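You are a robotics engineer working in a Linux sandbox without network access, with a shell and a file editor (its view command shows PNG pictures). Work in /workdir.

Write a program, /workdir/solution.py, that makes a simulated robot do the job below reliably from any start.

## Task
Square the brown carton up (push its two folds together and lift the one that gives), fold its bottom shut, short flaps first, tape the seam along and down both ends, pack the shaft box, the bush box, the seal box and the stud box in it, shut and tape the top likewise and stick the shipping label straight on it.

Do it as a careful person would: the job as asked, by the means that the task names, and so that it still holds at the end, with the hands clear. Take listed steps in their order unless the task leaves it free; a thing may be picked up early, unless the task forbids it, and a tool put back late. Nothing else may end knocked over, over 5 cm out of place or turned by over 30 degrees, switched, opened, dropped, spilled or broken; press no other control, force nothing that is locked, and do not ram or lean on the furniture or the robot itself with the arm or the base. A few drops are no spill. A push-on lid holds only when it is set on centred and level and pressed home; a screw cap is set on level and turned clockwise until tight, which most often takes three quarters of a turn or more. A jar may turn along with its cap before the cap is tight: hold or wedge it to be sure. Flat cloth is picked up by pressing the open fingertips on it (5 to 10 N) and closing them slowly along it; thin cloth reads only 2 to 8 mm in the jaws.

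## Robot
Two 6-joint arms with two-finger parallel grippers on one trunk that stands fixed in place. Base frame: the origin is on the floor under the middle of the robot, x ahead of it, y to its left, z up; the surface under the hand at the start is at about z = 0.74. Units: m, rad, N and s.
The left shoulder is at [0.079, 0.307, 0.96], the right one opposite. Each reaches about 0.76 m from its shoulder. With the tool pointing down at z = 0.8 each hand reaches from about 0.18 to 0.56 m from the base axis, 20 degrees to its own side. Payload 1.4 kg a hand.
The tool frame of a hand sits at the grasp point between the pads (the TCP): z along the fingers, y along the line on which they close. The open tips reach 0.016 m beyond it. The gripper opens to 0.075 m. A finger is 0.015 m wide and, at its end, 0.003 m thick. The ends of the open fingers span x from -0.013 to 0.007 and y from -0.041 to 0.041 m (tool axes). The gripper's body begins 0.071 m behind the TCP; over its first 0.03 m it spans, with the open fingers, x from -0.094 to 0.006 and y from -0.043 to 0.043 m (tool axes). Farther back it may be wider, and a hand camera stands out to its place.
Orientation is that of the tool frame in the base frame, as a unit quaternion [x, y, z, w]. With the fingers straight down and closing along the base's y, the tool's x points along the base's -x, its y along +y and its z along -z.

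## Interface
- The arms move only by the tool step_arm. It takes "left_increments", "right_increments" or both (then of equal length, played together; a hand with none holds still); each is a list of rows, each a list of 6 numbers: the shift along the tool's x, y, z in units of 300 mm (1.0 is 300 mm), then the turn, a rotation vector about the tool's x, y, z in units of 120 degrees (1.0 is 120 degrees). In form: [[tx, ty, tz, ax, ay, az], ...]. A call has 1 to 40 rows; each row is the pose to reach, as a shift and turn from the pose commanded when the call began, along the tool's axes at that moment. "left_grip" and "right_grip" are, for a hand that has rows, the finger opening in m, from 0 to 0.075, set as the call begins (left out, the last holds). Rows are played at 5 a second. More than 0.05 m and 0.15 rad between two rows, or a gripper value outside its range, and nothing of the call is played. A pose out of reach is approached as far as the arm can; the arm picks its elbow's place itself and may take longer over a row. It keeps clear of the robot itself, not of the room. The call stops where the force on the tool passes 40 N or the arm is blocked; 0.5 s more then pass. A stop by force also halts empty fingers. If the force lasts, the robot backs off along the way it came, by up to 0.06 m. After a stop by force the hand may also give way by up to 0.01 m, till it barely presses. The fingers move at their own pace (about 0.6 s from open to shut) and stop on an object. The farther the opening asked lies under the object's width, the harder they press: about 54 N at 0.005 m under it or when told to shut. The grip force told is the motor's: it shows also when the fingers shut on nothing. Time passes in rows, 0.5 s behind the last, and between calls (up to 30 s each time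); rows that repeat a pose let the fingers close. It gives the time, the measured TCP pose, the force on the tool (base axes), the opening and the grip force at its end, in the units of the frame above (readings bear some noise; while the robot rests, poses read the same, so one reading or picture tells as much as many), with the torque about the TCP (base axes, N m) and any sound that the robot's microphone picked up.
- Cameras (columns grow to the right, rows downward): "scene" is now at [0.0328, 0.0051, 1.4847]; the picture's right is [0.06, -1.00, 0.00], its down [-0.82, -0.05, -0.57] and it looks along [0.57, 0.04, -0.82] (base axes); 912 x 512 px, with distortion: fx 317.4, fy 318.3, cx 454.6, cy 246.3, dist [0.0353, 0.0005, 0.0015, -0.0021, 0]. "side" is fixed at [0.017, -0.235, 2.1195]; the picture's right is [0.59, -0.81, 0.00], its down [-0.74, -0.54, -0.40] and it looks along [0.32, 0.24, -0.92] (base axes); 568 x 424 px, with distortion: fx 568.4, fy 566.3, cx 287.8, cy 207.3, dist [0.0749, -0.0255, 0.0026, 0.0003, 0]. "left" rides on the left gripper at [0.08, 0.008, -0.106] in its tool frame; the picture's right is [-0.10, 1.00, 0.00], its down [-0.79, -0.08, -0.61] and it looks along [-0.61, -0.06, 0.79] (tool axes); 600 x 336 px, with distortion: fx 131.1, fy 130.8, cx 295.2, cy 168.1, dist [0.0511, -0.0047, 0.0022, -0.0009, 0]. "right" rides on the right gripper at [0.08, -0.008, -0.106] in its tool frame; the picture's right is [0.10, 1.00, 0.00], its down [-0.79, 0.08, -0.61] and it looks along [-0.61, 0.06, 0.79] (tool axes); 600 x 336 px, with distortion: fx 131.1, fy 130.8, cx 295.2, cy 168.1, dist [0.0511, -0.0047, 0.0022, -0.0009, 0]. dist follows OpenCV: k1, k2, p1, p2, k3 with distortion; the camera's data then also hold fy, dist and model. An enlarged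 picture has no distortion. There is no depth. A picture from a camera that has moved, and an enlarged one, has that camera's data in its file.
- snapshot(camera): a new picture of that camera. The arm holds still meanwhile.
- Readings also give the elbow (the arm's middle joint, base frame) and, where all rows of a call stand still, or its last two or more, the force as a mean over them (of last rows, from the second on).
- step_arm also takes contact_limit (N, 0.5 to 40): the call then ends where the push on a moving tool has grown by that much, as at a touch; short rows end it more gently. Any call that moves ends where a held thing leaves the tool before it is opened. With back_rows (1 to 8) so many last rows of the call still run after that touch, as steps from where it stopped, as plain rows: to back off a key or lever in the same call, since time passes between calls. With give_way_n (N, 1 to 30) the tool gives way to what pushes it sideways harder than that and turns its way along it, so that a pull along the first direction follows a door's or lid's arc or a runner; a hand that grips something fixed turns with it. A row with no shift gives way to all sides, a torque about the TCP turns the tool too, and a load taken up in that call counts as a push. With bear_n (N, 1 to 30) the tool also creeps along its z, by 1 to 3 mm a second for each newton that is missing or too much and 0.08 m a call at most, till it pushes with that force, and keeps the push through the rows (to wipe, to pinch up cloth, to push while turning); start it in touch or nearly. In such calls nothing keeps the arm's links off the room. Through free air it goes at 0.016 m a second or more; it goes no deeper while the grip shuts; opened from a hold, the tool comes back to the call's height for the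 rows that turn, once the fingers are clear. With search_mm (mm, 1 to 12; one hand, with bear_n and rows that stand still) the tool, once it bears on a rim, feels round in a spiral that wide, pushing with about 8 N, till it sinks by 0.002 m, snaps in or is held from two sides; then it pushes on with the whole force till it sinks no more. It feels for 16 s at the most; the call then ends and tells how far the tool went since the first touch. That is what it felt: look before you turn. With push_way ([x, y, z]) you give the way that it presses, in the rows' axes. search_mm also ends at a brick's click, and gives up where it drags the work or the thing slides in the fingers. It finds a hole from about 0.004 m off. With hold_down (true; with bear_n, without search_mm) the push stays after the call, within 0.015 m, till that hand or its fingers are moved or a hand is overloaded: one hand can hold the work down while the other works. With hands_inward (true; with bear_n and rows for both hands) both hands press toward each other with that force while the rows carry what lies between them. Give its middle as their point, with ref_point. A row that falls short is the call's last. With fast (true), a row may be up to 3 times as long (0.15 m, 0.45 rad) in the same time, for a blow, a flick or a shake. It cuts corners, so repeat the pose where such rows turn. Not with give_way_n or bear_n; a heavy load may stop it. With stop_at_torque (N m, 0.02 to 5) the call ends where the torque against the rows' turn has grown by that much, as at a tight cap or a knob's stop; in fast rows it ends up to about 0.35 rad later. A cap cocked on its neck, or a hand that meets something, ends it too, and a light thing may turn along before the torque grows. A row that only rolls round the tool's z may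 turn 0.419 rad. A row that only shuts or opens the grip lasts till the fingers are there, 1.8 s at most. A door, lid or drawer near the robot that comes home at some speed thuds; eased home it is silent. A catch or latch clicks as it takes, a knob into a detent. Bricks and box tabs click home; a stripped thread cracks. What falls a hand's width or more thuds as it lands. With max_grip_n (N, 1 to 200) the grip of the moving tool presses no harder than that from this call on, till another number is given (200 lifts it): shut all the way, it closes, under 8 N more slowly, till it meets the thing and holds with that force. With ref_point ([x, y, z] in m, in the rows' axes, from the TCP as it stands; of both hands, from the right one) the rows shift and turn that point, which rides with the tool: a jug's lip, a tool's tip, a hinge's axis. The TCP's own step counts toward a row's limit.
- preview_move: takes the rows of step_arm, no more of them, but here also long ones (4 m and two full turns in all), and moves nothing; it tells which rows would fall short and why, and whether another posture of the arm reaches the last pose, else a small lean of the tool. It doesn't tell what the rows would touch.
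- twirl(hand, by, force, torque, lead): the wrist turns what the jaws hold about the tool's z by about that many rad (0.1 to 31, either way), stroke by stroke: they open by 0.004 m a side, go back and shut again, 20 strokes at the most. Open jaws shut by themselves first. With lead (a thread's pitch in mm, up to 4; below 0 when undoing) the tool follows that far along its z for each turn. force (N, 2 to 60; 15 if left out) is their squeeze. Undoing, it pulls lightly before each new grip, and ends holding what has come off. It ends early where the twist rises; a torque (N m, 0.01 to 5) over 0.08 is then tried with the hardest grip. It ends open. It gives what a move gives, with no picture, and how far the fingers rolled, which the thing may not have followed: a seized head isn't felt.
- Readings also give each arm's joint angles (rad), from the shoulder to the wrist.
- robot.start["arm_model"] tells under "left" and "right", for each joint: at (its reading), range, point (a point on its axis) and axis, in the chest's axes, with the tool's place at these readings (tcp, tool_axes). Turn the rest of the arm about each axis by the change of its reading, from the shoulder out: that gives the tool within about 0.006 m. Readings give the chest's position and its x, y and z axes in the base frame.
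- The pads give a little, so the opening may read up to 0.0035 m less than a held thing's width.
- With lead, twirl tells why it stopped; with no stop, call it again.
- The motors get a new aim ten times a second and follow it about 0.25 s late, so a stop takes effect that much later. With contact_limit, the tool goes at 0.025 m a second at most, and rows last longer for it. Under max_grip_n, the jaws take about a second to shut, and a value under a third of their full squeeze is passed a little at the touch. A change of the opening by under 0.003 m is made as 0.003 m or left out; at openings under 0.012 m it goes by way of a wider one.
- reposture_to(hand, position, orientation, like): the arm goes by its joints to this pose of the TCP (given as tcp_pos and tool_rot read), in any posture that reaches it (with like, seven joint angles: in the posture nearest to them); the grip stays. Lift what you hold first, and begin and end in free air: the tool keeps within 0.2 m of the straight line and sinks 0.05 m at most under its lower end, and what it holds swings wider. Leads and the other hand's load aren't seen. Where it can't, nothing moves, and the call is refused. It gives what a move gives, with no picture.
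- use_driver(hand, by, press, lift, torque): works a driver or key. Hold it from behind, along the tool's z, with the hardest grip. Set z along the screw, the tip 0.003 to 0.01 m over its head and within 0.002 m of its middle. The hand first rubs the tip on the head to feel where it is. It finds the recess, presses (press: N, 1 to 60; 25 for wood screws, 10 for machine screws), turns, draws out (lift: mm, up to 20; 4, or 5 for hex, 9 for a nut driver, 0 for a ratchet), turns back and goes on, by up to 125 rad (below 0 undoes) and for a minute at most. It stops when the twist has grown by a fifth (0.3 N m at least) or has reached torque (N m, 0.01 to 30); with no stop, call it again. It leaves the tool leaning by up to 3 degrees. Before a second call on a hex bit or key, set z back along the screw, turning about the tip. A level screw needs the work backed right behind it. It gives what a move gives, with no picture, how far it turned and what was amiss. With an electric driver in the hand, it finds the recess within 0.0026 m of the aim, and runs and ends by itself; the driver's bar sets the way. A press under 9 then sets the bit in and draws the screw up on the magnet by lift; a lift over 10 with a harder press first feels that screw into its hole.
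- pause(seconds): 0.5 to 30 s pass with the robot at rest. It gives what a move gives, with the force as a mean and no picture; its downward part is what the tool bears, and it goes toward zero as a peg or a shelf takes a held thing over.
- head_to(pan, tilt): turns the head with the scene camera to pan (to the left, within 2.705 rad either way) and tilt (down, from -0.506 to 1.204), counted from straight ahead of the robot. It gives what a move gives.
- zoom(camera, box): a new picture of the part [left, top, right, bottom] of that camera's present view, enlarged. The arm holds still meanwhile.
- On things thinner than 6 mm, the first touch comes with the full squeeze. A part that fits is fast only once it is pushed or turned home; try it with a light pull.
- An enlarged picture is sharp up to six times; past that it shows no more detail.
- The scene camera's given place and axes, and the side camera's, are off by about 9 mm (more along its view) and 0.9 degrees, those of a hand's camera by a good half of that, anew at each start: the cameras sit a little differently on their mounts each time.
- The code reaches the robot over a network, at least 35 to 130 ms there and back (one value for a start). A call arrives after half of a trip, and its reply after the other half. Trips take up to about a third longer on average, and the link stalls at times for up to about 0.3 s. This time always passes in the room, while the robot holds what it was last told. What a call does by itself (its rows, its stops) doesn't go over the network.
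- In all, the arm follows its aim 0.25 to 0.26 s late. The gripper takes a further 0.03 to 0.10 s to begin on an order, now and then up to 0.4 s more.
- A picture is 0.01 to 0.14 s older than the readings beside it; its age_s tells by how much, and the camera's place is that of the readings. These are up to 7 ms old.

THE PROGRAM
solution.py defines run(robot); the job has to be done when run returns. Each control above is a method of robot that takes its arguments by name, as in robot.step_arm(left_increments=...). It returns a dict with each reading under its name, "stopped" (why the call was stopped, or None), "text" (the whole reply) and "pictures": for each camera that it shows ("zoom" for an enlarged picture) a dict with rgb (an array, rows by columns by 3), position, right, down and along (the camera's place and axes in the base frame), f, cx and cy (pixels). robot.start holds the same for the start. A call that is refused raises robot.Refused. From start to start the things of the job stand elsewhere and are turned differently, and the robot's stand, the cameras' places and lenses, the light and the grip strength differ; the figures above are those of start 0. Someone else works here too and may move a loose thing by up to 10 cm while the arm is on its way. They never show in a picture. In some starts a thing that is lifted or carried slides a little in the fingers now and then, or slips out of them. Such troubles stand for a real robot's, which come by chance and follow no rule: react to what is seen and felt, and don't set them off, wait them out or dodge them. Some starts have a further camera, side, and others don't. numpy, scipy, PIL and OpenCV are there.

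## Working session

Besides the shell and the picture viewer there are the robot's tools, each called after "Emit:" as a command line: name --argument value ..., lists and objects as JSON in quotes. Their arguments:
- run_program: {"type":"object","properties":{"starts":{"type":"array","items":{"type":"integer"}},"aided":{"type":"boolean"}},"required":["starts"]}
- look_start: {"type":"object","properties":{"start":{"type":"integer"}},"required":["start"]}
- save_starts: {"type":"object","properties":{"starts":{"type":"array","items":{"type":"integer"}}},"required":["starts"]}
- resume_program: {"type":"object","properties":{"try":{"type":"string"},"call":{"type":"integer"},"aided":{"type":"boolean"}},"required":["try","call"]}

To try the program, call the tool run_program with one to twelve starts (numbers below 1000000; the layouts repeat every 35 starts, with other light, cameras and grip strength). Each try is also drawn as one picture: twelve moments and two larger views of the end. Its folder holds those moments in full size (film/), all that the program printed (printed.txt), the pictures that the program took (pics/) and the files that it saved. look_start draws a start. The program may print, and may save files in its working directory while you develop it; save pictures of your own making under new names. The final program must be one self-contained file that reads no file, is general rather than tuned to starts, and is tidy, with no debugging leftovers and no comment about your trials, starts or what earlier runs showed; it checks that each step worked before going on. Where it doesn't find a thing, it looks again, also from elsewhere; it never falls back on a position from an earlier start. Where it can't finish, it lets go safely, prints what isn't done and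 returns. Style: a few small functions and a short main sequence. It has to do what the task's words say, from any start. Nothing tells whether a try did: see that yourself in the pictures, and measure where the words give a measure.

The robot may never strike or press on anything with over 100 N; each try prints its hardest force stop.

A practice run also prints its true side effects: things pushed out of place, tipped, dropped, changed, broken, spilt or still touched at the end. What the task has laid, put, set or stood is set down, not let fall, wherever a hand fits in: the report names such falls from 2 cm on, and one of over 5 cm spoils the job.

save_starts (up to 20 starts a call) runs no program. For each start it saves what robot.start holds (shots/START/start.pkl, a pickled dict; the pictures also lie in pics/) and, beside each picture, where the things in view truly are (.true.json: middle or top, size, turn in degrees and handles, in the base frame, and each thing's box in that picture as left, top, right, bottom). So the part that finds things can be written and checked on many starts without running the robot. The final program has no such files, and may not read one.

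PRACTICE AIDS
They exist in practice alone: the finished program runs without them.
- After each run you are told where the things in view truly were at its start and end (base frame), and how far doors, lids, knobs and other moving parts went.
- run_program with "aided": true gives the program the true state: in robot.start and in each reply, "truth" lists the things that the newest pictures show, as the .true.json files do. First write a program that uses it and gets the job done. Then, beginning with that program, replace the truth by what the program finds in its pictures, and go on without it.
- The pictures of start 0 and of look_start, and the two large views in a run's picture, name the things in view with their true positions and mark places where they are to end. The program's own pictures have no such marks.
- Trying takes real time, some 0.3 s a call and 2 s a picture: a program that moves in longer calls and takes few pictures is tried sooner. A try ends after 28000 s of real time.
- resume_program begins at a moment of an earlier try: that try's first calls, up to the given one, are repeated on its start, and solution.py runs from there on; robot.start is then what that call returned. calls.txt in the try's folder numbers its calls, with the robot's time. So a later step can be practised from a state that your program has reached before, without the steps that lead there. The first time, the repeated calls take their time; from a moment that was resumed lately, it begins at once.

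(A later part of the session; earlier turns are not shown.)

```bash
cd /workdir && cat src/a_kin.py src/b_rig.py
```

```text
"""Squares a flat carton, tapes its bottom, packs four boxes, tapes its top and labels it."""
import re

import cv2
import numpy as np
from scipy import ndimage
from scipy.optimize import least_squares
from scipy.spatial.transform import Rotation

# ---------------------------------------------------------------- geometry

X, Y, Z = np.eye(3)
TABLE = 0.74
HANDS = ('left', 'right')
SIGN = {'left': 1, 'right': -1}


class Trouble(Exception):
    """A step did not work."""


def unit(v):
    return np.asarray(v, float) / np.linalg.norm(v)


def turn(axis, degrees):
    return Rotation.from_rotvec(np.radians(degrees) * unit(axis)).as_matrix()


def pose(p=(0, 0, 0), R=np.eye(3)):
    T = np.eye(4)
    T[:3, :3], T[:3, 3] = R, p
    return T


def flat(x, y, yaw, z=TABLE):
    return pose([x, y, z], turn(Z, yaw))


def yaw_of(T):
    return np.degrees(np.arctan2(T[1, 0], T[0, 0]))


def wrap(degrees, period=360):
    return (degrees + period / 2) % period - period / 2


def put(T, points):
    return np.asarray(points, float) @ T[:3, :3].T + T[:3, 3]


def moved(T, shift):
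    return pose(T[:3, 3] + shift, T[:3, :3])


def backed(T, distance):
    return moved(T, -distance * T[:3, 2])


def axes(z, x):
    z = unit(z)
    x = unit(x - np.dot(x, z) * z)
    return np.column_stack([x, np.cross(z, x), z])


def aim(azimuth, lean=0, roll=0):
    """Tool pointing down, then leant toward the azimuth, with the camera on the other side."""
    return turn(Z, azimuth) @ turn(Y, -lean) @ axes(-Z, -X) @ turn(Z, roll)


def tip(p, R):
    """Tool pose with the fingertips at p."""
    return pose(np.asarray(p, float) - 0.016 * R[:, 2], R)


def tip_of(T):
    return put(T, 0.016 * Z)


def gap(A, B):
    return np.linalg.norm(A[:3, 3] - B[:3, 3]), Rotation.from_matrix(A[:3, :3].T @ B[:3, :3]).magnitude()


def between(A, B, s):
    step = Rotation.from_matrix(A[:3, :3].T @ B[:3, :3]).as_rotvec()
    return pose(A[:3, 3] + s * (B[:3, 3] - A[:3, 3]), A[:3, :3] @ Rotation.from_rotvec(s * step).as_matrix())


# ---------------------------------------------------------------- the arms

LOW = np.array([-1.9, -1.536, 0.44, -1.536, -1.536, -2.059])
HIGH = np.array([1.9, 2.059, 3.054, 1.536, 1.536, 2.059])
STIFFNESS = np.array([80., 80, 80, 10, 10, 10])
UPPER, FORE, CRANK, WRIST, PALM = 0.264, 0.2522, 0.2402, 0.0739, np.array([0.044, 0, 0.1664])


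def shoulder(hand):
    return np.array([0.06, 0.3 * SIGN[hand], 0.96])


def joints(hand, T):
    """Joint angles for a tool pose; out of reach, those of the stretched arm."""
    p = put(T, -PALM) - shoulder(hand)
    yaw = np.arctan2(p[1], p[0])
    x, _, z = (turn(Z, -np.degrees(yaw)) @ T[:3, :3]).T
    pitch = (np.arctan2(z[0], z[2]) + 0.5) % (2 * np.pi) - 0.5
    r, h = np.hypot(p[0], p[1]) - 0.02 - WRIST * np.sin(pitch), p[2] - WRIST * np.cos(pitch)
    c = np.clip((r * r + h * h - UPPER ** 2 - FORE ** 2) / (2 * UPPER * FORE), -1, 1)
    lift = np.arctan2(r, h) - np.arctan2(FORE * np.sqrt(1 - c * c), UPPER + FORE * c)
    elbow = np.arccos(c) + CRANK
    x0 = np.array([np.cos(pitch), 0, -np.sin(pitch)])
    roll = np.arctan2(np.cross(x0, x) @ z, x0 @ x)
    return np.array([yaw, lift, elbow, pitch - lift - elbow, np.arcsin(np.clip(z[1], -1, 1)), roll])


def margin(hand, poses):
    """Least distance of the joints from their limits over these poses."""
    q = np.array([joints(hand, T) for T in np.reshape(poses, (-1, 4, 4))])
    return min((q - LOW).min(), (HIGH - q).min())


def chain(hand, q):
    """Shoulder, elbow and both wrist points, and the tool pose, for rows of joint angles."""
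    yaw, lift, elbow, pitch, swing, roll = np.atleast_2d(q).T
    out = np.column_stack([np.cos(yaw), np.sin(yaw), 0 * yaw])
    points = [shoulder(hand) + 0.02 * out]
    for length, a in ((UPPER, lift), (FORE, lift + elbow - CRANK), (WRIST, lift + elbow + pitch)):
        points.append(points[-1] + length * (np.sin(a)[:, None] * out + np.cos(a)[:, None] * Z))
    R = (Rotation.from_euler('ZYX', np.column_stack([yaw, lift + elbow + pitch, -swing]))
         * Rotation.from_rotvec(roll[:, None] * Z)).as_matrix()
    T = np.tile(np.eye(4), (len(yaw), 1, 1))
    T[:, :3, :3], T[:, :3, 3] = R, points[-1] + R @ PALM
    return np.stack(points, 1), T


def tool(hand, q):
    return chain(hand, q)[1][0]


def jacobian(hand, q, point):
    T = chain(hand, np.vstack([q, q + 1e-5 * np.eye(6)]))[1]
    places = (T @ np.linalg.inv(T[0]) @ np.r_[point, 1])[:, :3]
    return (places[1:] - places[0]).T / 1e-5


def lead_for(hand, T, force, point=None):
    """How far the commands of the soft joints must lead for the hand to push with this force."""
    return jacobian(hand, joints(hand, T), tip_of(T) if point is None else point).T @ force / STIFFNESS


def force_of(hand, T, lead, point=None):
    weight = np.array([1, 1, 1, 3, 3, 3.])
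    J = jacobian(hand, joints(hand, T), tip_of(T) if point is None else point)
    return np.linalg.lstsq(J.T * weight[:, None], STIFFNESS * lead * weight, rcond=None)[0]


def pushing(hand, T, force, point=None):
    """The command under which the hand stands at T and pushes with this force."""
    return tool(hand, joints(hand, T) + lead_for(hand, T, force, point))


# ---------------------------------------------------------------- keeping clear

def rod(a, b, radius, count):
    """Balls (x, y, z, radius) in a row."""
    return np.c_[np.linspace(a, b, count), np.full(count, radius)]


def hand_balls(opening):
    balls = [rod([x, -0.027, -0.084], [x, 0.027, -0.084], 0.017, 3) for x in (-0.01, -0.044, -0.078)]
    balls += [rod([-0.044, 0, -0.12], [-0.044, 0, -0.15], 0.032, 2), rod([0.02, 0, -0.113], [0.06, 0, -0.118], 0.009, 3),
              rod([0.09, 0, -0.122], [0.09, 0, -0.122], 0.019, 1)]
    for side in (1, -1):
        near, far = side * (opening / 2 + 0.002), side * (opening / 2 + 0.011)
        balls += [rod([0, near, 0.011], [-0.002, far, -0.06], 0.005, 6),
                  rod([-0.004, near, 0.011], [-0.079, far, -0.063], 0.005, 7)]
    return np.vstack(balls)


def arm_balls(hand, q, riding):
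    """Balls of the arm and of all that rides with its tool, for rows of joint angles."""
    points, T = chain(hand, q)
    parts = []
    for link, radius, shares in ((0, 0.045, (0.4, 0.6, 0.8, 1)), (1, 0.04, (0.15, 0.3, 0.45, 0.6, 0.75, 0.9)), (2, 0.038, (0, 0.5, 1))):
        for s in shares:
            parts.append(np.c_[points[:, link] + s * (points[:, link + 1] - points[:, link]), np.full(len(T), radius)])
    carried = np.einsum('nij,bj->nbi', T[:, :3, :3], riding[:, :3]) + T[:, None, :3, 3]
    radii = np.broadcast_to(riding[:, 3:], carried.shape[:2] + (1,))
    return np.concatenate([np.stack(parts, 1), np.concatenate([carried, radii], 2)], 1)


def block(T, low, high):
    """An obstacle that spans from low to high in the frame T."""
    return T @ pose(np.add(low, high) / 2), np.subtract(high, low) / 2


def clearance(balls, blocks, others=None):
    """Least free distance of each row of balls."""
    least = np.full(len(balls), 1.0)
    for T, half in blocks:
        d = np.abs((balls[..., :3] - T[:3, 3]) @ T[:3, :3]) - half
        d = np.linalg.norm(np.maximum(d, 0), axis=-1) + np.minimum(d.max(-1), 0) - balls[..., 3]
        least = np.minimum(least, d.min(1))
    if others is not None:
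        a, b = balls[..., :3], others[:, :3]
        d = np.sqrt(np.abs((a * a).sum(-1)[..., None] + (b * b).sum(-1) - 2 * a @ b.T))
        least = np.minimum(least, (d - balls[..., 3:] - others[:, 3]).min((1, 2)))
    return least


BODY = [block(pose(), [-0.07, -0.41, 0.8], [0.16, 0.41, 0.89]), block(pose(), [-0.07, -0.04, 0.8], [0.01, 0.04, 1.5])]
LEVER = np.array([0.45, 0.45, 0.35, 0.25, 0.2, 0.12])


def route(start, goal, clear, room=0.03):
    """Joint angles to pass from start to goal; clear tells the free distance for rows of them."""
    ends = np.array([start, goal])
    at_ends = clear(ends) - 0.002

    def length(a, b):
        return np.linalg.norm((a - b) * LEVER, axis=-1)

    def free(a, b):
        q = np.linspace(a, b, int(length(a, b) / 0.012) + 2)
        return (clear(q) >= np.minimum(room, (at_ends + 0.1 * length(q[:, None], ends)).min(1))).all()

    if free(start, goal):
        return [goal]
    chance = np.random.default_rng(0)
    trees = [[[start]], [[goal]]]
    for n in range(1500):
        mine, other = trees[n % 2], trees[1 - n % 2]
        spread = chance.choice([0.03, 0.07, 0.15])
        q = np.clip(chance.choice(ends + np.outer([1, -1], goal - start) * chance.random() ** 2 / 2)
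                    + chance.normal(0, spread, 6) / LEVER / 1.5, LOW + 0.08, HIGH - 0.08)
        branch = min(mine, key=lambda b: length(b[-1], q))
        if not free(branch[-1], q):
            continue
        mine.append(branch + [q])
        facing = min(other, key=lambda b: length(b[-1], q))
        if free(q, facing[-1]):
            return shortened((mine[-1] + facing[::-1])[::1 - 2 * (n % 2)], free)[1:]
    raise Trouble('the arm found no free way')


def shortened(path, free):
    for _ in range(3):
        path = [path[0]] + [q for a, b in zip(path, path[1:]) for q in np.linspace(a, b, 4)[1:]]
        kept, i = [path[0]], 0
        while i < len(path) - 1:
            i = next((k for k in range(len(path) - 1, i + 1, -1) if free(path[i], path[k])), i + 1)
            kept.append(path[i])
        path = kept[::-1]
    return path[::-1]


# ---------------------------------------------------------------- moving

NOTHING = np.zeros((0, 4))


class Rig:
    """The robot, with what it was last told and what is known of the room."""

    def __init__(self, robot):
        self.robot, self.now = robot, dict(robot.start)
        self.told = {hand: self.at(hand) for hand in HANDS}
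        self.lead = {hand: np.zeros(6) for hand in HANDS}
        self.load = {hand: NOTHING for hand in HANDS}
        self.blocks, self.places, self.heard = {}, {}, ''
        self.mount = np.eye(4)

    def call(self, name, **arguments):
        reply = getattr(self.robot, name)(**arguments)
        self.now.update(reply)
        self.heard += str(reply.get('heard') or '')
        return reply

    def at(self, hand):
        return pose(self.now[hand + '_tcp_pos'], Rotation.from_quat(self.now[hand + '_tool_rot']).as_matrix())

    def opening(self, hand):
        return self.now[hand + '_opening']

    def force(self, hand, point=None):
        """The hand's push, reckoned from how far it lags behind its command."""
        return force_of(hand, self.at(hand), joints(hand, self.told[hand]) - joints(hand, self.at(hand)), point)

    def play(self, rows, grip=None, **options):
        """Runs the hands through their rows of poses; False if they were stopped."""
        count = max(map(len, rows.values()))
        for first in range(0, count, 40):
            arguments = dict(options)
            for hand, poses in rows.items():
                poses = (poses + poses[-1:] * count)[first:min(count, first + 40)]
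                steps = np.linalg.inv(self.told[hand]) @ np.array(poses)
                turns = Rotation.from_matrix(steps[:, :3, :3]).as_rotvec() / np.radians(120)
                arguments[hand + '_increments'] = np.c_[steps[:, :3, 3] / 0.3, turns].tolist()
                if first == 0 and hand in (grip or {}):
                    arguments[hand + '_grip'] = float(grip[hand])
                self.told[hand] = poses[-1]
            reply = self.call('step_arm', **arguments)
            if reply['stopped'] or any('out of reach' in key for key in reply):
                self.told.update({hand: self.at(hand) for hand in rows})
                row = re.search(r'row (\d+)', reply['stopped'] or '')
                self.rest = {hand: (poses + poses[-1:] * count)[first + int(row[1]) - 1 if row else count - 1:count] for hand, poses in rows.items()}
                return False
        return True

    def insist(self, goals, step):
        """A move that goes on where a stop has cut it short, as card that slips along the fingers does."""
        return self.move(goals, step) or any(self.move(self.rest, 1.5 * step) for _ in range(3))

    def move(self, goals, step=0.025, grip=None, wait=0, **options):
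        """Straight moves through the poses that goals gives for each hand, the hands in step."""
        goals = {hand: [self.told[hand]] + list(np.reshape(poses, (-1, 4, 4))) for hand, poses in goals.items()}
        rows = {hand: [] for hand in goals}
        for legs in zip(*(zip(poses, poses[1:]) for poses in goals.values())):
            count = int(max(max(d / step, a / min(0.12, 6 * step)) for d, a in (gap(*leg) for leg in legs))) + 1
            for hand, leg in zip(goals, legs):
                rows[hand] += [between(*leg, (i + 1) / count) for i in range(count)]
        return self.play({hand: poses + poses[-1:] * wait for hand, poses in rows.items()}, grip, **options)

    def shift(self, step=0.02, **shifts):
        """Moves hands from where they truly are, which ends any push."""
        for hand in shifts:
            self.lead[hand] = np.zeros(6)
        self.move({hand: [self.at(hand), moved(self.at(hand), shift)] for hand, shift in shifts.items()}, step)

    def grip(self, hand, opening, force=200):
        self.play({hand: [self.told[hand]] * (3 if force == 200 else 7)}, {hand: opening}, max_grip_n=force)
        return self.opening(hand)

    def track(self, goals, cap=8, tries=1, step=0.02):
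        """Goes through the poses with the commands leading by the arms' lag, up to cap newtons; gives the last miss."""
        for poses in zip(*(np.reshape(poses, (-1, 4, 4)) for poses in goals.values())):
            aims = dict(zip(goals, poses))
            for _ in range(tries):
                self.move({hand: tool(hand, joints(hand, T) + self.lead[hand]) for hand, T in aims.items()}, step)
                for hand, T in aims.items():
                    lead = self.lead[hand] + joints(hand, T) - joints(hand, self.at(hand))
                    self.lead[hand] = lead * min(1, cap / (np.linalg.norm(force_of(hand, T, lead)) + 1e-9))
                miss = max(gap(self.at(hand), T)[0] for hand, T in aims.items())
                if miss < 0.003:
                    break
        return miss

    def riding(self, hand, opening=None):
        return np.vstack([hand_balls(self.opening(hand) if opening is None else opening), self.load[hand]])

    def obstacles(self, ignore=()):
        return BODY + [b for name, blocks in self.blocks.items() if name not in ignore for b in blocks]

    def rate(self, hand, poses, ignore=(), opening=0.0, load=NOTHING):
        """Least room to spare over these poses, in m; a tenth of a radian in a joint counts as 0.01."""
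        q = np.array([joints(hand, T) for T in np.reshape(poses, (-1, 4, 4))])
        spare = 0.1 * min((q - LOW).min(), (HIGH - q).min())
        if spare < -0.012:
            return spare
        riding = np.vstack([hand_balls(opening), load])
        return min(spare, clearance(arm_balls(hand, q, riding), self.obstacles(ignore)).min())

    def travel(self, hand, goal, opening=None, step=0.04):
        """Goes round everything to the goal."""
        other = HANDS[hand == 'left']
        others = arm_balls(other, joints(other, self.at(other)), self.riding(other))[0]
        riding, blocks = np.vstack([self.riding(hand), self.riding(hand, opening)]), self.obstacles()
        if margin(hand, goal) < -0.21:
            raise Trouble('a place is out of reach')
        q, rows = joints(hand, self.told[hand]), []
        for via in route(q, np.clip(joints(hand, goal), LOW + 0.02, HIGH - 0.02), lambda q: clearance(arm_balls(hand, q, riding), blocks, others)):
            probe = chain(hand, np.linspace(q, via, 21))[1]
            count = int(20 * max(max(d / step, a / 0.12) for d, a in map(gap, probe, probe[1:]))) + 1
            rows += list(chain(hand, np.linspace(q, via, count + 1)[1:])[1]) + [probe[-1]]
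            q = via
        self.lead[hand] = np.zeros(6)
        if not self.play({hand: rows}, None if opening is None else {hand: opening}):
            raise Trouble('an arm was stopped on its way')

    def retire(self, *hands):
        """Takes the hands out of the camera's way."""
        for hand in hands or HANDS:
            self.travel(hand, pose([0.2, 0.62 * SIGN[hand], 1.0], aim(55 * SIGN[hand])))


def best(options, score, least=0.002, what='room'):
    """The option with the highest score."""
    top, choice = max(((score(option), option) for option in options), key=lambda pair: pair[0], default=(-1, None))
    if top < least:
        raise Trouble(f'there is no {what}')
    return choice
```

```bash
cd /workdir && cat src/c_things.py src/d_see.py && sed -n 1,400p src/e_job.py
```

```text
# ---------------------------------------------------------------- the things

# The carton's frame lies on the table under the middle of its walls, x across it and y along its seam.
LENGTH, WIDTH, DEPTH, FLAP = 0.122, 0.087, 0.0505, 0.086   # half sizes of the walls, and a flap's length
CREASE = {'bottom': FLAP + 2 * DEPTH, 'top': 2 * DEPTH + 0.002}   # height of the long creases with that end up
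BOXES = {'shaft box': (0.096, 0.052, 0.05), 'bush box': (0.072, 0.046, 0.034),
         'seal box': (0.056, 0.05, 0.026), 'stud box': (0.084, 0.032, 0.028)}
SHAPES = {name: [([-a / 2, -b / 2, 0], [a / 2, b / 2, c])] for name, (a, b, c) in BOXES.items()}
SHAPES.update({
    'gun': [([-0.154, -0.03, 0.01], [-0.02, -0.004, 0.048]), ([-0.02, -0.05, 0], [0.096, 0.063, 0.058]),
            ([0.09, -0.064, 0], [0.154, -0.015, 0.058])],
    'feeder': [([-0.085, -0.062, 0], [0.062, 0.062, 0.077])],
    'flat': [([-0.137, -0.292, 0], [0.137, 0.122, 0.014])],
    'lying': [([-0.137, -0.125, 0], [0.137, 0.125, 0.178])]})
for end, height in CREASE.items():
    walls = ([-0.09, -0.125, 0], [0.09, 0.125, height + 0.003])
    SHAPES[end + ' shut'] = [walls]
    SHAPES[end + ' ajar'] = [(walls[0], [0.09, 0.125, height + 0.06])]
    SHAPES[end + ' open'] = [([-0.09, -0.125, 0], [0.09, 0.125, height + FLAP])]

# The gun's frame lies under its middle as it rests on its side, x from the handle toward the roller.
ROLLER, HANDLE = np.array([0.141, -0.05, 0.029]), np.array([-0.05, -0.0168, 0.025])
GUN_BALLS = np.vstack([rod([-0.14, -0.0168, 0.029], [-0.03, -0.0168, 0.029], 0.018, 6),
                       rod([0.141, -0.05, 0.013], [0.141, -0.05, 0.045], 0.0125, 3),
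                       rod([0.08, -0.03, 0.013], [0.125, -0.04, 0.013], 0.012, 3)]
                      + [rod([0.04 + 0.033 * np.cos(a), 0.0075 + 0.033 * np.sin(a), 0.024],
                             [0.04 + 0.033 * np.cos(a), 0.0075 + 0.033 * np.sin(a), 0.035], 0.024, 2)
                         for a in np.arange(8) * np.pi / 4])


def balls_of(name, T=np.eye(4)):
    """Balls that fill the gun or a box, whose frame is T."""
    if name == 'gun':
        balls = GUN_BALLS
    else:
        a, b, c = BOXES[name]
        balls = np.vstack([rod([0.012 - a / 2, y, z], [a / 2 - 0.012, y, z], 0.013, 4)
                           for y in (0.012 - b / 2, b / 2 - 0.012) for z in (0.013, c - 0.012)])
    return np.c_[put(T, balls[:, :3]), balls[:, 3]]


def note(rig, name, T, shape=None):
    """Keeps where a thing is, for the arms to go round it."""
    rig.places[name] = T
    rig.blocks[name] = [block(T, *corners) for corners in SHAPES[shape or name]]
    return T


# ---------------------------------------------------------------- seeing

class View:
    """A picture with its camera."""

    def __init__(self, picture, error=np.eye(4)):
        self.rgb = np.asarray(picture['rgb'])
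        self.eye = pose(picture['position'], np.column_stack([picture[k] for k in ('right', 'down', 'along')])) @ error
        self.focus = np.array([picture['f'], picture.get('fy', picture['f'])])
        self.middle = np.array([picture['cx'], picture['cy']])
        self.lens = np.array(picture.get('dist', np.zeros(5)), float)

    def pixels(self, points):
        d = (np.asarray(points, float) - self.eye[:3, 3]) @ self.eye[:3, :3]
        x, y = d[..., 0] / d[..., 2], d[..., 1] / d[..., 2]
        k1, k2, p1, p2, k3 = self.lens
        r = x * x + y * y
        s = 1 + r * (k1 + r * (k2 + r * k3))
        bent = np.stack([x * s + 2 * p1 * x * y + p2 * (r + 2 * x * x), y * s + p1 * (r + 2 * y * y) + 2 * p2 * x * y], -1)
        return self.middle + self.focus * bent

    def plan(self, z, step=0.002, corner=(0.1, -0.85), size=(0.95, 1.7)):
        """The picture laid on a level plane, and where each of its pixels lies."""
        xs, ys = (np.arange(c, c + s, step) for c, s in zip(corner, size))
        points = np.stack([*np.meshgrid(xs, ys, indexing='ij'), np.full((len(xs), len(ys)), z)], -1)
        uv = self.pixels(points).astype(np.float32)
        return cv2.remap(self.rgb, uv[..., 0], uv[..., 1], cv2.INTER_LINEAR), points[..., :2]


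def look(rig, point=None, radius=None):
    """A new head picture, enlarged round the point if one is given."""
    if point is None:
        rig.wide = rig.call('snapshot', camera='scene')['pictures']['scene']
        return View(rig.wide, rig.mount)
    wide = View(rig.wide, rig.mount)
    height, width = wide.rgb.shape[:2]
    half = min(height / 2, wide.focus[1] * radius / np.linalg.norm(point - wide.eye[:3, 3])) * np.array([width / height, 1])
    middle = np.clip(wide.pixels(point), half, [width, height] - half)
    box = [int(round(v)) for v in (*(middle - half), *(middle + half))]
    return View(rig.call('zoom', camera='scene', box=box)['pictures']['zoom'], rig.mount)


def colours(rgb):
    """Hue in degrees, saturation and brightness."""
    return np.moveaxis(cv2.cvtColor(cv2.GaussianBlur(rgb, (0, 0), 0.8).astype(np.float32) / 255, cv2.COLOR_RGB2HSV), -1, 0)


def patches(mask, least=1):
    """The connected parts of a mask, the largest first."""
    labels, _ = ndimage.label(mask)
    sizes = np.bincount(labels.ravel())
    return [labels == i for i in np.argsort(-sizes) if i and sizes[i] >= least]


def find_table(rig, view):
    """The table's edges and the leaflet that stands on it."""
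    rgb, places = view.plan(TABLE, 0.004)
    hue, saturation, value = colours(rgb)
    wood = ndimage.binary_opening((abs(hue - 40) < 22) & (saturation > 0.25), iterations=2)
    top = places[patches(wood)[0]]
    near = np.percentile(top[:, 0], 0.3) + 0.012
    right, left = np.percentile(top[top[:, 0] < near + 0.4, 1], [0.2, 99.8])
    rig.table = block(pose(), [near, right, -2], [near + 0.7, left, 0])
    rig.blocks['table'] = [block(pose(), [near - 0.02, right, 0.6], [1.2, left, TABLE])]
    pale = (saturation < 0.5 * np.median(saturation[wood])) & (value > np.median(value[wood])) & (places[..., 0] > near + 0.35)
    sheet = places[patches(ndimage.binary_opening(ndimage.binary_closing(pale, iterations=2), iterations=2))[0]]
    foot = np.percentile(sheet[:, 0], 1)
    right, left = np.percentile(sheet[sheet[:, 0] < foot + 0.06, 1], [1, 99])
    rig.blocks['leaflet'] = [block(pose([foot - 0.005, 0, TABLE], turn(Y, 12)), [0, right - 0.01, 0], [0.12, left + 0.01, 0.29])]
    log('table', near, rig.table[0][1, 3] + rig.table[1][1] * np.array([-1, 1]), 'leaflet', foot, right, left)


# ---------------------------------------------------------------- picking and placing

ABOVE = 0.055 * Z


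def pick(rig, hand, name, grasp, width, force):
    """Takes a thing by this grasp (a pose in its frame) and lifts it a little; False if the jaws missed it."""
    T = rig.places[name] @ grasp
    rig.travel(hand, moved(T, ABOVE), min(0.075, width + 0.03))
    rig.track({hand: [moved(T, 0.04 * Z), T]}, cap=3)
    rig.grip(hand, 0, force)
    rig.shift(**{hand: 0.035 * Z})
    if abs(rig.opening(hand) - width) > 0.007:
        rig.move({hand: T})
        rig.grip(hand, 0.075)
        rig.shift(**{hand: ABOVE})
        return False
    rig.load[hand] = balls_of(name, np.linalg.inv(grasp))
    del rig.blocks[name]
    return True


def release(rig, hand, name, place, spread=0.03):
    rig.grip(hand, min(0.075, rig.opening(hand) + spread))
    rig.load[hand] = NOTHING
    note(rig, name, place)


def set_down(rig, hand, name, grasp, place):
    T = place @ grasp
    rig.travel(hand, moved(T, 0.04 * Z), step=0.03)
    rig.track({hand: moved(T, 0.015 * Z)}, tries=2)
    rig.move({hand: [moved(rig.told[hand], -0.015 * Z), moved(T, -0.002 * Z)]}, 0.008)
    release(rig, hand, name, place)
    rig.shift(**{hand: ABOVE + 0.01 * Z})


def on_table(rig, points):
    """How far the outermost of these points lies inside the table's edges."""
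    return -clearance(np.c_[points[:, :2], np.full((len(points), 2), [-1, 0])][:, None], [rig.table]).max()


def spots(xs, ys, yaws, z=TABLE):
    return [flat(x, y, yaw, z) for x in xs for y in ys for yaw in yaws]


def drag(rig, start, goal, height, reach):
    """Slides the carton with a fingertip of each hand pressed on its top; reach gives their places along it."""
    path = [between(start, goal, s) for s in np.linspace(0, 1, 9)]
    touches, others = {}, [None] * 3
    for hand, along in zip(HANDS, reach):
        def balls(poses):
            return arm_balls(hand, np.array([joints(hand, T) for T in poses[::4]]), hand_balls(0))

        def room(poses):
            apart = min(clearance(mine[None], [], theirs)[0] for mine, theirs in zip(balls(poses), others))
            return min(0.02, apart - 0.01, rig.rate(hand, [moved(T, up * Z) for T in poses[::4] for up in (0.01, 0.04)], ('carton',)))

        touches[hand] = best([[tip(put(T, [0, along, height]), aim(-azimuth * SIGN[hand], lean)) for T in path]
                              for lean in (25, 10, 40, 55) for azimuth in (45, 20, 70, 0)], room, -0.005)
        others = balls(touches[hand])
    for hand, poses in touches.items():
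        rig.travel(hand, moved(poses[0], 0.04 * Z), 0)
    rig.track({hand: moved(poses[0], 0.012 * Z) for hand, poses in touches.items()}, cap=3)
    rig.move({hand: poses[0] for hand, poses in touches.items()}, 0.01)
    way = {hand: unit(tip_of(poses[-1]) - tip_of(poses[0]) + 1e-6 * Z) for hand, poses in touches.items()}
    rig.move({hand: [pushing(hand, poses[0], -4 * Z)] + [pushing(hand, T, 2 * way[hand] - 4 * Z) for T in poses]
              for hand, poses in touches.items()}, 0.01)
    rig.shift(left=0.05 * Z, right=0.05 * Z)


# ---------------------------------------------------------------- the gun

TAPING_GRASP = pose(HANDLE, aim(180))


def plain_grasp(lean):
    return pose(HANDLE, aim(0, lean))


def gun_room(rig, place, grasps):
    """Room to spare for the gun at this place, and for the hand at these grasps."""
    balls = balls_of('gun', moved(place, 0.012 * Z))
    room = clearance(balls[None], rig.obstacles(('gun', 'table')))[0]
    return min(room, on_table(rig, balls[6:]), *(rig.rate('right', moved(place @ G, up * Z), ('gun',), 0.05) + 0.3 * (up - 0.01) for G in grasps for up in (0.01, 0.05)))


def take_gun(rig, grasp):
    for _ in range(3):
        find_gun(rig)
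        if pick(rig, 'right', 'gun', grasp, 0.022, 200):
            return
        rig.retire('right')
    raise Trouble('the tape gun could not be taken')


def turning_place(rig, C, height, lean):
    """The room at the place on the carton where the gun can lie so that the hand can take it either way round, and that place."""
    def room(T):
        poses = [moved(T @ G, up * Z) for G in (plain_grasp(lean), TAPING_GRASP) for up in (0.02, 0.055)]
        spare = 0.1 * margin('right', poses)
        return spare if spare < 0 else min(clearance(balls_of('gun', T)[None], rig.obstacles(('gun', 'carton', 'table')))[0], rig.rate('right', poses, ('gun', 'carton'), 0.05))

    xs, ys = ((-0.06, -0.03, 0), np.arange(-0.24, 0.04, 0.03)) if height < 0.05 else ((-0.03, 0), (-0.06, -0.03, 0, 0.03))
    places = [pose(put(C, [x, y, height]), turn(Z, yaw)) @ pose([-0.03, 0, 0]) for x in xs for y in ys for yaw in range(-100, -20, 10)]
    return max(((room(T), T) for T in places), key=lambda pair: pair[0])


def park_gun(rig):
    """Lays the gun, held for taping, as far to the right as there is room."""
    places = spots(np.arange(0.25, 0.6, 0.03), np.arange(-0.63, -0.1, 0.03), range(75, 300, 15))
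    places = sorted((T for T in places if margin('right', T @ TAPING_GRASP) > 0.12), key=lambda T: balls_of('gun', T)[:, 1].max())
    place = next((T for T in places if gun_room(rig, T, [TAPING_GRASP]) > 0.012), None)
    if place is None:
        raise Trouble('there is no room for the tape gun')
    set_down(rig, 'right', 'gun', TAPING_GRASP, place)


def home_lean(rig, ignore=()):
    return best((0, 15, 30), lambda lean: min(0.015, rig.rate('right', [moved(rig.places['gun home'] @ plain_grasp(lean), up * Z) for up in (0, 0.065)], ('gun', 'table') + ignore)))


def ready_gun(rig):
    """Turns the gun round, since the wrist can tape with it only when it holds it back to front."""
    lean = home_lean(rig)
    place = turning_place(rig, rig.places['carton'], 0.012, lean)[1]
    take_gun(rig, plain_grasp(lean))
    set_down(rig, 'right', 'gun', plain_grasp(lean), place)
    take_gun(rig, TAPING_GRASP)
    park_gun(rig)


def return_gun(rig):
    """Slides the finished carton to where the label can be put on, and turns the gun round on it again."""
    park_gun(rig)
    lean, home = home_lean(rig, ('carton',)), balls_of('gun', rig.places['gun home'])[None]
    goals = [C for C in spots((0.44, 0.48), (0.05, 0.09, 0.13), (25, 0, 90))
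             if standing_room(rig, C, 0.1) > 0.01 and clearance(home, [block(C, *SHAPES['top shut'][0])])[0] > 0.03]
    goals = [C for yaw in (25, 0, 90) for C in goals if abs(yaw_of(C) - yaw) < 1 and turning_place(rig, C, CREASE['top'] + 0.003, lean)[0] > 0.008]
    goal = best([next(C for C in goals if round(yaw_of(C)) == yaw) for yaw in {round(yaw_of(C)) for C in goals}], lambda C: 200 - label_plan(rig, label_places(C))[0])
    slide_shut(rig, 'top', goal, lambda C, tries: gap(C, goal)[0] < 0.02 and gap(C, goal)[1] < 0.15)
    rig.retire('left')
    take_gun(rig, TAPING_GRASP)
    set_down(rig, 'right', 'gun', TAPING_GRASP, turning_place(rig, rig.places['carton'], CREASE['top'] + 0.003, lean)[1])
    take_gun(rig, plain_grasp(lean))
    set_down(rig, 'right', 'gun', plain_grasp(lean), rig.places['gun home'])


# ---------------------------------------------------------------- squaring and turning

def at_fold(C, hand, point, lean=45):
    return C @ tip(point, turn(X, -lean * SIGN[hand]) @ aim(0))


def fold_at(angle):
    """The right fold of the carton as it is opened."""
    return np.array([0, -0.12, 0.004]) + 0.168 * turn(X, -angle) @ -Y


def clamp(C, hand, centre, pitch, out=0.0):
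    """Fingertips against an end wall."""
    R = turn(Y, pitch) @ axes(turn(X, -78 * SIGN[hand]) @ -Z, Z)
    return C @ tip(centre + (0.12 + out) * SIGN[hand] * Y - 0.005 * R[:, 0], R)


# For each quarter turn: the tilts (0 is bottom up), how far the bottom reaches, the grip point and the jaws' opening.
TURNS = {1: ((-90, 0), DEPTH + FLAP, np.array([0, 0, 0.02]), 0.05),
         2: ((0, -90), DEPTH + 0.004, np.array([0.02, 0, 0]), 0.05),
         3: ((-90, -180), DEPTH + 0.004, np.array([0.02, 0, 0.01]), 0.035)}


def quarter_turn(number, start, goal):
    """Frames, grip points and angles by which the carton is turned."""
    tilts, bottom, grip, _ = TURNS[number]

    def height(tilt):
        up = np.cos(np.radians(tilt))
        return max(-up * bottom, up * (DEPTH + FLAP)) + 0.089 * abs(np.sin(np.radians(tilt)))

    shares = np.r_[0, np.linspace(0, 1, 10), 1]
    lifts = np.r_[0, np.full(10, 0.02), 0]
    turned = shares * (tilts[1] - tilts[0])
    return [(between(start, goal, s), (height(tilts[0] + a) + lift) * Z + turn(Y, a) @ grip, a + 90 * (number > 1))
            for s, a, lift in zip(shares, turned, lifts)]


def turn_plan(rig, number, start, goal, ignore=()):
    """The room that a quarter turn leaves, and each hand's best roll for it."""
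    stages, rolls, spare = quarter_turn(number, start, goal), {}, 1

    def rate(hand, roll):
        poses = [clamp(C, hand, p, a + roll) for C, p, a in stages[4:9:2]]
        poses += [clamp(C, hand, p, a + roll, out) for C, p, a in (stages[0], stages[-1]) for out in (0, 0.02)]
        return rig.rate(hand, poses, ('carton',) + ignore, TURNS[number][3])

    for hand in HANDS[::-1]:
        room, rolls[hand] = max((rate(hand, roll), roll) for roll in (-90, -75, -60, -45))
        spare = min(spare, room)
        if spare < -0.01:
            break
    return spare, rolls


def stations():
    """Places where the carton faces the robot, so that both hands reach it alike."""
    return [flat(x, y, np.degrees(np.arctan2(y, x - 0.06)) + skew)
            for x in (0.39, 0.42, 0.45, 0.48) for y in np.arange(0, 0.21, 0.03) for skew in (-6, -3, 0, 3)]


def outline(C, low, high):
    return put(C, [[x, y, 0] for x in (low[0], high[0]) for y in (low[1], high[1])])


def standing_room(rig, C, half):
    """Room round the carton that reaches so far across, and how safely it stands on the table."""
    rim = np.vstack([rod([x, -0.125, 0.03], [x, 0.125, 0.03], 0, 4) for x in (-half, half)])
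    return min(clearance(np.c_[put(C, rim[:, :3]), rim[:, 3]][None], rig.obstacles(('carton', 'table', *BOXES)))[0],
               on_table(rig, outline(C, [-0.07, -0.125], [0.07, 0.125])) - 0.02)


def rate_station(rig, C):
    room = min(standing_room(rig, C, 0.137), 0.01 + 0.1 * swing_poses(C, C, 'bottom')[0])
    return room if room < 0 else min(room, *(turn_plan(rig, n, C, C, tuple(BOXES))[0] for n in TURNS))


def rate_bench(rig, C):
    """How well the open carton stands for folding its short flaps and for packing."""
    return min(standing_room(rig, C, 0.1), 0.1 * swing_poses(C, C, 'bottom')[0], 0.1 * margin('left', inside(C, 'stud box', -0.036, 0.012, 0.02, 0)),
               rig.rate('left', long_flap(C, 'top', 'left', -1, 0, 0.025), ('carton', *BOXES)),
               *(short_flap_skew(rig, C, end, hand)[0] for hand in HANDS for end in CREASE))


def rate_squaring(rig, C, station):
    boxes = tuple(BOXES)
    poses = {'left': [at_fold(C, 'left', [0, 0.14, 0.02]), at_fold(C, 'left', [0, 0.12, 0.03], 62)],
             'right': [at_fold(C, 'right', [0, -0.31, 0.02]), cradle(C, 10, 0.06), cradle(C, 90), cradle(C, 135)]}
    rim = np.vstack([rod([x, -0.29, 0.02], [x, 0.12, 0.02], 0, 9) for x in (-0.137, 0, 0.137)])
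    room = clearance(np.c_[put(C, rim[:, :3]), rim[:, 3]][None], rig.obstacles(boxes + ('carton', 'table')))[0]
    spare = min(room, on_table(rig, outline(C, [-0.05, -0.29], [0.05, 0.14])) - 0.01,
                *(rig.rate(hand, poses[hand], boxes + ('carton', 'table')) for hand in HANDS))
    return spare if spare < -0.003 else min(spare, turn_plan(rig, 1, C, station, boxes)[0])


def choose_places(rig):
    """Where the carton is turned, where its flaps are folded, where it is taped and where it is squared."""
    now = rig.places['carton']
    station = best(stations(), lambda C: min(rate_station(rig, C), 0.01) - 0.02 * gap(C, flat(0.44, 0, 0))[0], -0.005)
    bench = best([station] + spots((0.39, 0.42, 0.45), (0, 0.04, 0.08), (0, 8)), lambda C: min(rate_bench(rig, C), 0.01) - 0.01 * gap(C, station)[0], 0)
    options = spots(np.arange(0.38, 0.49, 0.02), np.arange(0, 0.22, 0.03), range(-1, 24, 6))
    squaring = best(options, lambda C: min(rate_squaring(rig, C, station), 0.01) - 0.01 * gap(C, now)[0], -0.003)
    rig.places.update(station=station, bench=bench, squaring=squaring, **{end + ' taping': taping_place(rig, end, bench) for end in CREASE})


LEFT_FOLD, JAWS = np.array([0, 0.121, 0]), 0.028


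def squeeze(C, right, fold, force, left_lean=45):
    """Commands under which the right hand, at this pose, pushes its fold toward the left fingertip."""
    way = C[:3, :3] @ unit(LEFT_FOLD - fold) * force
    return {'left': pushing('left', at_fold(C, 'left', LEFT_FOLD, left_lean), -way * [1, 1, 0] - 3 * Z),
            'right': pushing('right', right, way + (fold[2] > 0.009) * Z)}


def crack_open(rig, C, height):
    """Pushes the folds together and lifts the right one a little, so that it stays ajar."""
    edge = np.array([0, -0.291, height])

    def poses(out, up=0.0):
        return {hand: at_fold(C, hand, p + out * SIGN[hand] * Y + up * Z) for hand, p in zip(HANDS, (LEFT_FOLD, edge))}

    for hand, T in poses(0.018, 0.04).items():
        rig.travel(hand, T, 0)
    rig.move({hand: [poses(0.018)[hand], poses(0)[hand]] for hand in HANDS}, 0.008)
    for fold, force in ((edge, 23), (edge + 0.01 * Z, 23), (edge + 0.025 * Z, 23), (fold_at(16), 15), (fold_at(22), 11), (fold_at(28), 8)):
        rig.move(squeeze(C, at_fold(C, 'right', fold), fold, force), 0.01, wait=2 * (force > 20))
        log('crack', force, find_shear(rig, C))
    rig.move({'left': [at_fold(C, 'left', LEFT_FOLD)] * 2,
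              'right': [at_fold(C, 'right', fold_at(10) - 0.005 * Y), at_fold(C, 'right', fold_at(6) - 0.035 * Y)]}, 0.01)
    log('cracked', find_shear(rig, C))


def cradle(C, angle, out=0.0):
    """The right jaws, open by JAWS, astride the right fold."""
    below = max(angle, 45)
    lower = JAWS * np.sqrt(0.5) / np.sin(np.radians(below)) * turn(X, -below) @ Y
    return at_fold(C, 'right', fold_at(angle) + lower + JAWS / 2 * turn(X, -45) @ Z - out * Y)


def lift_fold(rig, C, angles):
    steps = [squeeze(C, cradle(C, a), fold_at(a), np.interp(a, [10, 16, 22, 30, 45, 90], [18, 15, 12, 9, 6.5, 4.5]),
                     np.interp(a, [75, 105], [45, 62])) for a in angles]
    rig.insist({hand: [step[hand] for step in steps] for hand in HANDS}, 0.009)
    log('lift', angles[-1], find_shear(rig, C), rig.at('right')[:3, 3] - cradle(C, angles[-1])[:3, 3], tip_of(rig.at('left')) - put(C, LEFT_FOLD))


def square_up(rig):
    """Opens the carton and bends it past square, so that it springs back to square."""
    for height in (0.002, 0.005, 0.0, 0.008):
        C = find_carton(rig, 'flat')
        crack_open(rig, C, height)
        rig.move({'right': [cradle(C, 10, 0.06), cradle(C, 10, 0.06)]}, 0.02, grip={'right': 0.07})
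        rig.move({'right': cradle(C, 10)}, 0.012)
        rig.grip('right', JAWS)
        for angles in ((11,), (16,), (22,), (30,), (45,)):
            lift_fold(rig, C, angles)
        if find_shear(rig, C) > 25:
            break
        rig.insist({'left': [at_fold(C, 'left', LEFT_FOLD)] * 3, 'right': [cradle(C, 25, 0.02), cradle(C, 10, 0.01), cradle(C, 10, 0.06)]}, 0.01)
        rig.shift(left=0.05 * Z, right=0.05 * Z)
    else:
        raise Trouble('the carton would not open')
    for angles in ((60, 75), (90, 105), (120,), (130,)):
        lift_fold(rig, C, angles)
    rig.call('pause', seconds=30)
    rig.insist({'right': [cradle(C, a) for a in (120, 105, 90)] + [backed(cradle(C, 85), 0.04)]}, 0.012)
    rig.insist({'left': at_fold(C, 'left', LEFT_FOLD + [0, 0.03, 0.004], 62)}, 0.012)
    rig.shift(left=C[:3, :3] @ [0, 0.03, 0.06])
    log('square', find_shear(rig, C))
    if abs(find_shear(rig, C) - 90) > 15:
        raise Trouble('the carton is not square')


def turn_over(rig, number, before, after):
    """Turns the carton by a quarter between both hands and sets it down at the station."""
    start = find_carton(rig, before)
    spare, rolls = turn_plan(rig, number, start, rig.places['station'])
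    log('turn', number, spare, rolls)
    if spare < -0.01:
        raise Trouble('the carton stands where it cannot be turned')
    plan = quarter_turn(number, start, rig.places['station'])

    def poses(stages, out=0.0, force=0.0):
        return {hand: [pushing(hand, clamp(C, hand, p, a + rolls[hand], out), -force * SIGN[hand] * C[:3, 1]) for C, p, a in stages] for hand in HANDS}

    for hand, (T,) in poses(plan[:1], 0.02).items():
        rig.travel(hand, T, TURNS[number][3])
    rig.move(poses(plan[:1]), 0.012)
    rig.move(poses(plan[:1] + plan, force=6), 0.01)
    rig.move(poses(plan[-1:], 0.003), 0.006)
    rig.move(poses(plan[-1:], 0.025))
    note(rig, 'carton', rig.places['station'], after)


# ---------------------------------------------------------------- the flaps

def short_flap(C, end, hand, skew, angle, out=0.0):
    """A fingertip on the outside of the short flap on this hand's side."""
    side = SIGN[hand]
    point = [0.025 * (end == 'top' and hand == 'right'), side * (LENGTH + out), CREASE[end] - 0.0035] + 0.066 * turn(X, side * angle) @ Z
    return C @ tip(point, aim(-90 * side + skew, np.interp(angle, [70, 130], [45, 15])))


def short_flap_skew(rig, C, end, hand):
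    """The room that a hand has at its short flap, and how far it is best turned for it."""
    return max((min(0.012, rig.rate(hand, [short_flap(C, end, hand, skew, *at) for at in ((0, 0.04), (30, 0.06), (70,), (97,), (155,))], ('carton', *BOXES)))
                - 1e-5 * abs(skew), skew) for skew in (0, -12, 12, -24, 24))


def long_flap(C, end, hand, side, angle, out=0.003):
    """A fingertip on the outside of the far (side 1) or near (side -1) long flap."""
    point = [side * WIDTH, SIGN[hand] * 0.035, CREASE[end]] + turn(Y, -side * angle) @ [side * out, 0, 0.072]
    azimuth, leans = (-125, [50, 35]) if side > 0 else (15, [65, 40]) if hand == 'right' else (-50, [55, 35])
    return C @ tip(point, aim(azimuth, np.interp(angle, [0, 90], leans)))


def fold_short_flaps(rig, end):
    """Bends both flaps far in and holds them, since card springs back; over the boxes a long flap traps the right one."""
    C = on_bench(rig, end)
    deepest = {'left': 155, 'right': 155 if end == 'bottom' else 97}
    skews = {hand: short_flap_skew(rig, C, end, hand)[1] for hand in HANDS}

    def on(hand, *at):
        return short_flap(C, end, hand, skews[hand], *at)

    def let_go(*hands):
        rig.insist({hand: [on(hand, a) for a in np.linspace(deepest[hand], 45, 8)] + [on(hand, 30, 0.06)] for hand in hands}, 0.025)

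    for hand in HANDS:
        rig.travel(hand, on(hand, 0, 0.04), 0)
    rig.insist({hand: [on(hand, min(a, deepest[hand])) for a in range(0, 156, 5)] for hand in HANDS}, 0.02)
    rig.call('pause', seconds=30)
    if end == 'bottom':
        return let_go(*HANDS)
    let_go('left')
    rig.travel('left', long_flap(C, end, 'left', -1, 0, 0.025))
    rig.track({'left': [long_flap(C, end, 'left', -1, a) for a in range(0, 71, 10)]}, cap=6)
    let_go('right')
    rig.move({'left': [long_flap(C, end, 'left', -1, 45), long_flap(C, end, 'left', -1, 25, 0.04)]})


def swing_poses(start, goal, end):
    """The left jaws round the far flap's edge on the way from start to goal, and the margin that the joints keep."""
    options = [[between(start, goal, s) @ pose([WIDTH, along, CREASE[end] + 0.072 + 0.004 * (lean > 70)], aim(-90, lean)) for s in np.linspace(0, 1, 6)]
               for along, lean in ((0.06, 50), (0.06, 62), (0.03, 62), (0.03, 68), (0.02, 75))]
    return max(((min(0.15, margin('left', poses + [moved(poses[k], 0.04 * Z) for k in (0, -1)])), poses) for poses in options), key=lambda pair: pair[0])


def swing_to(rig, end, goal):
```

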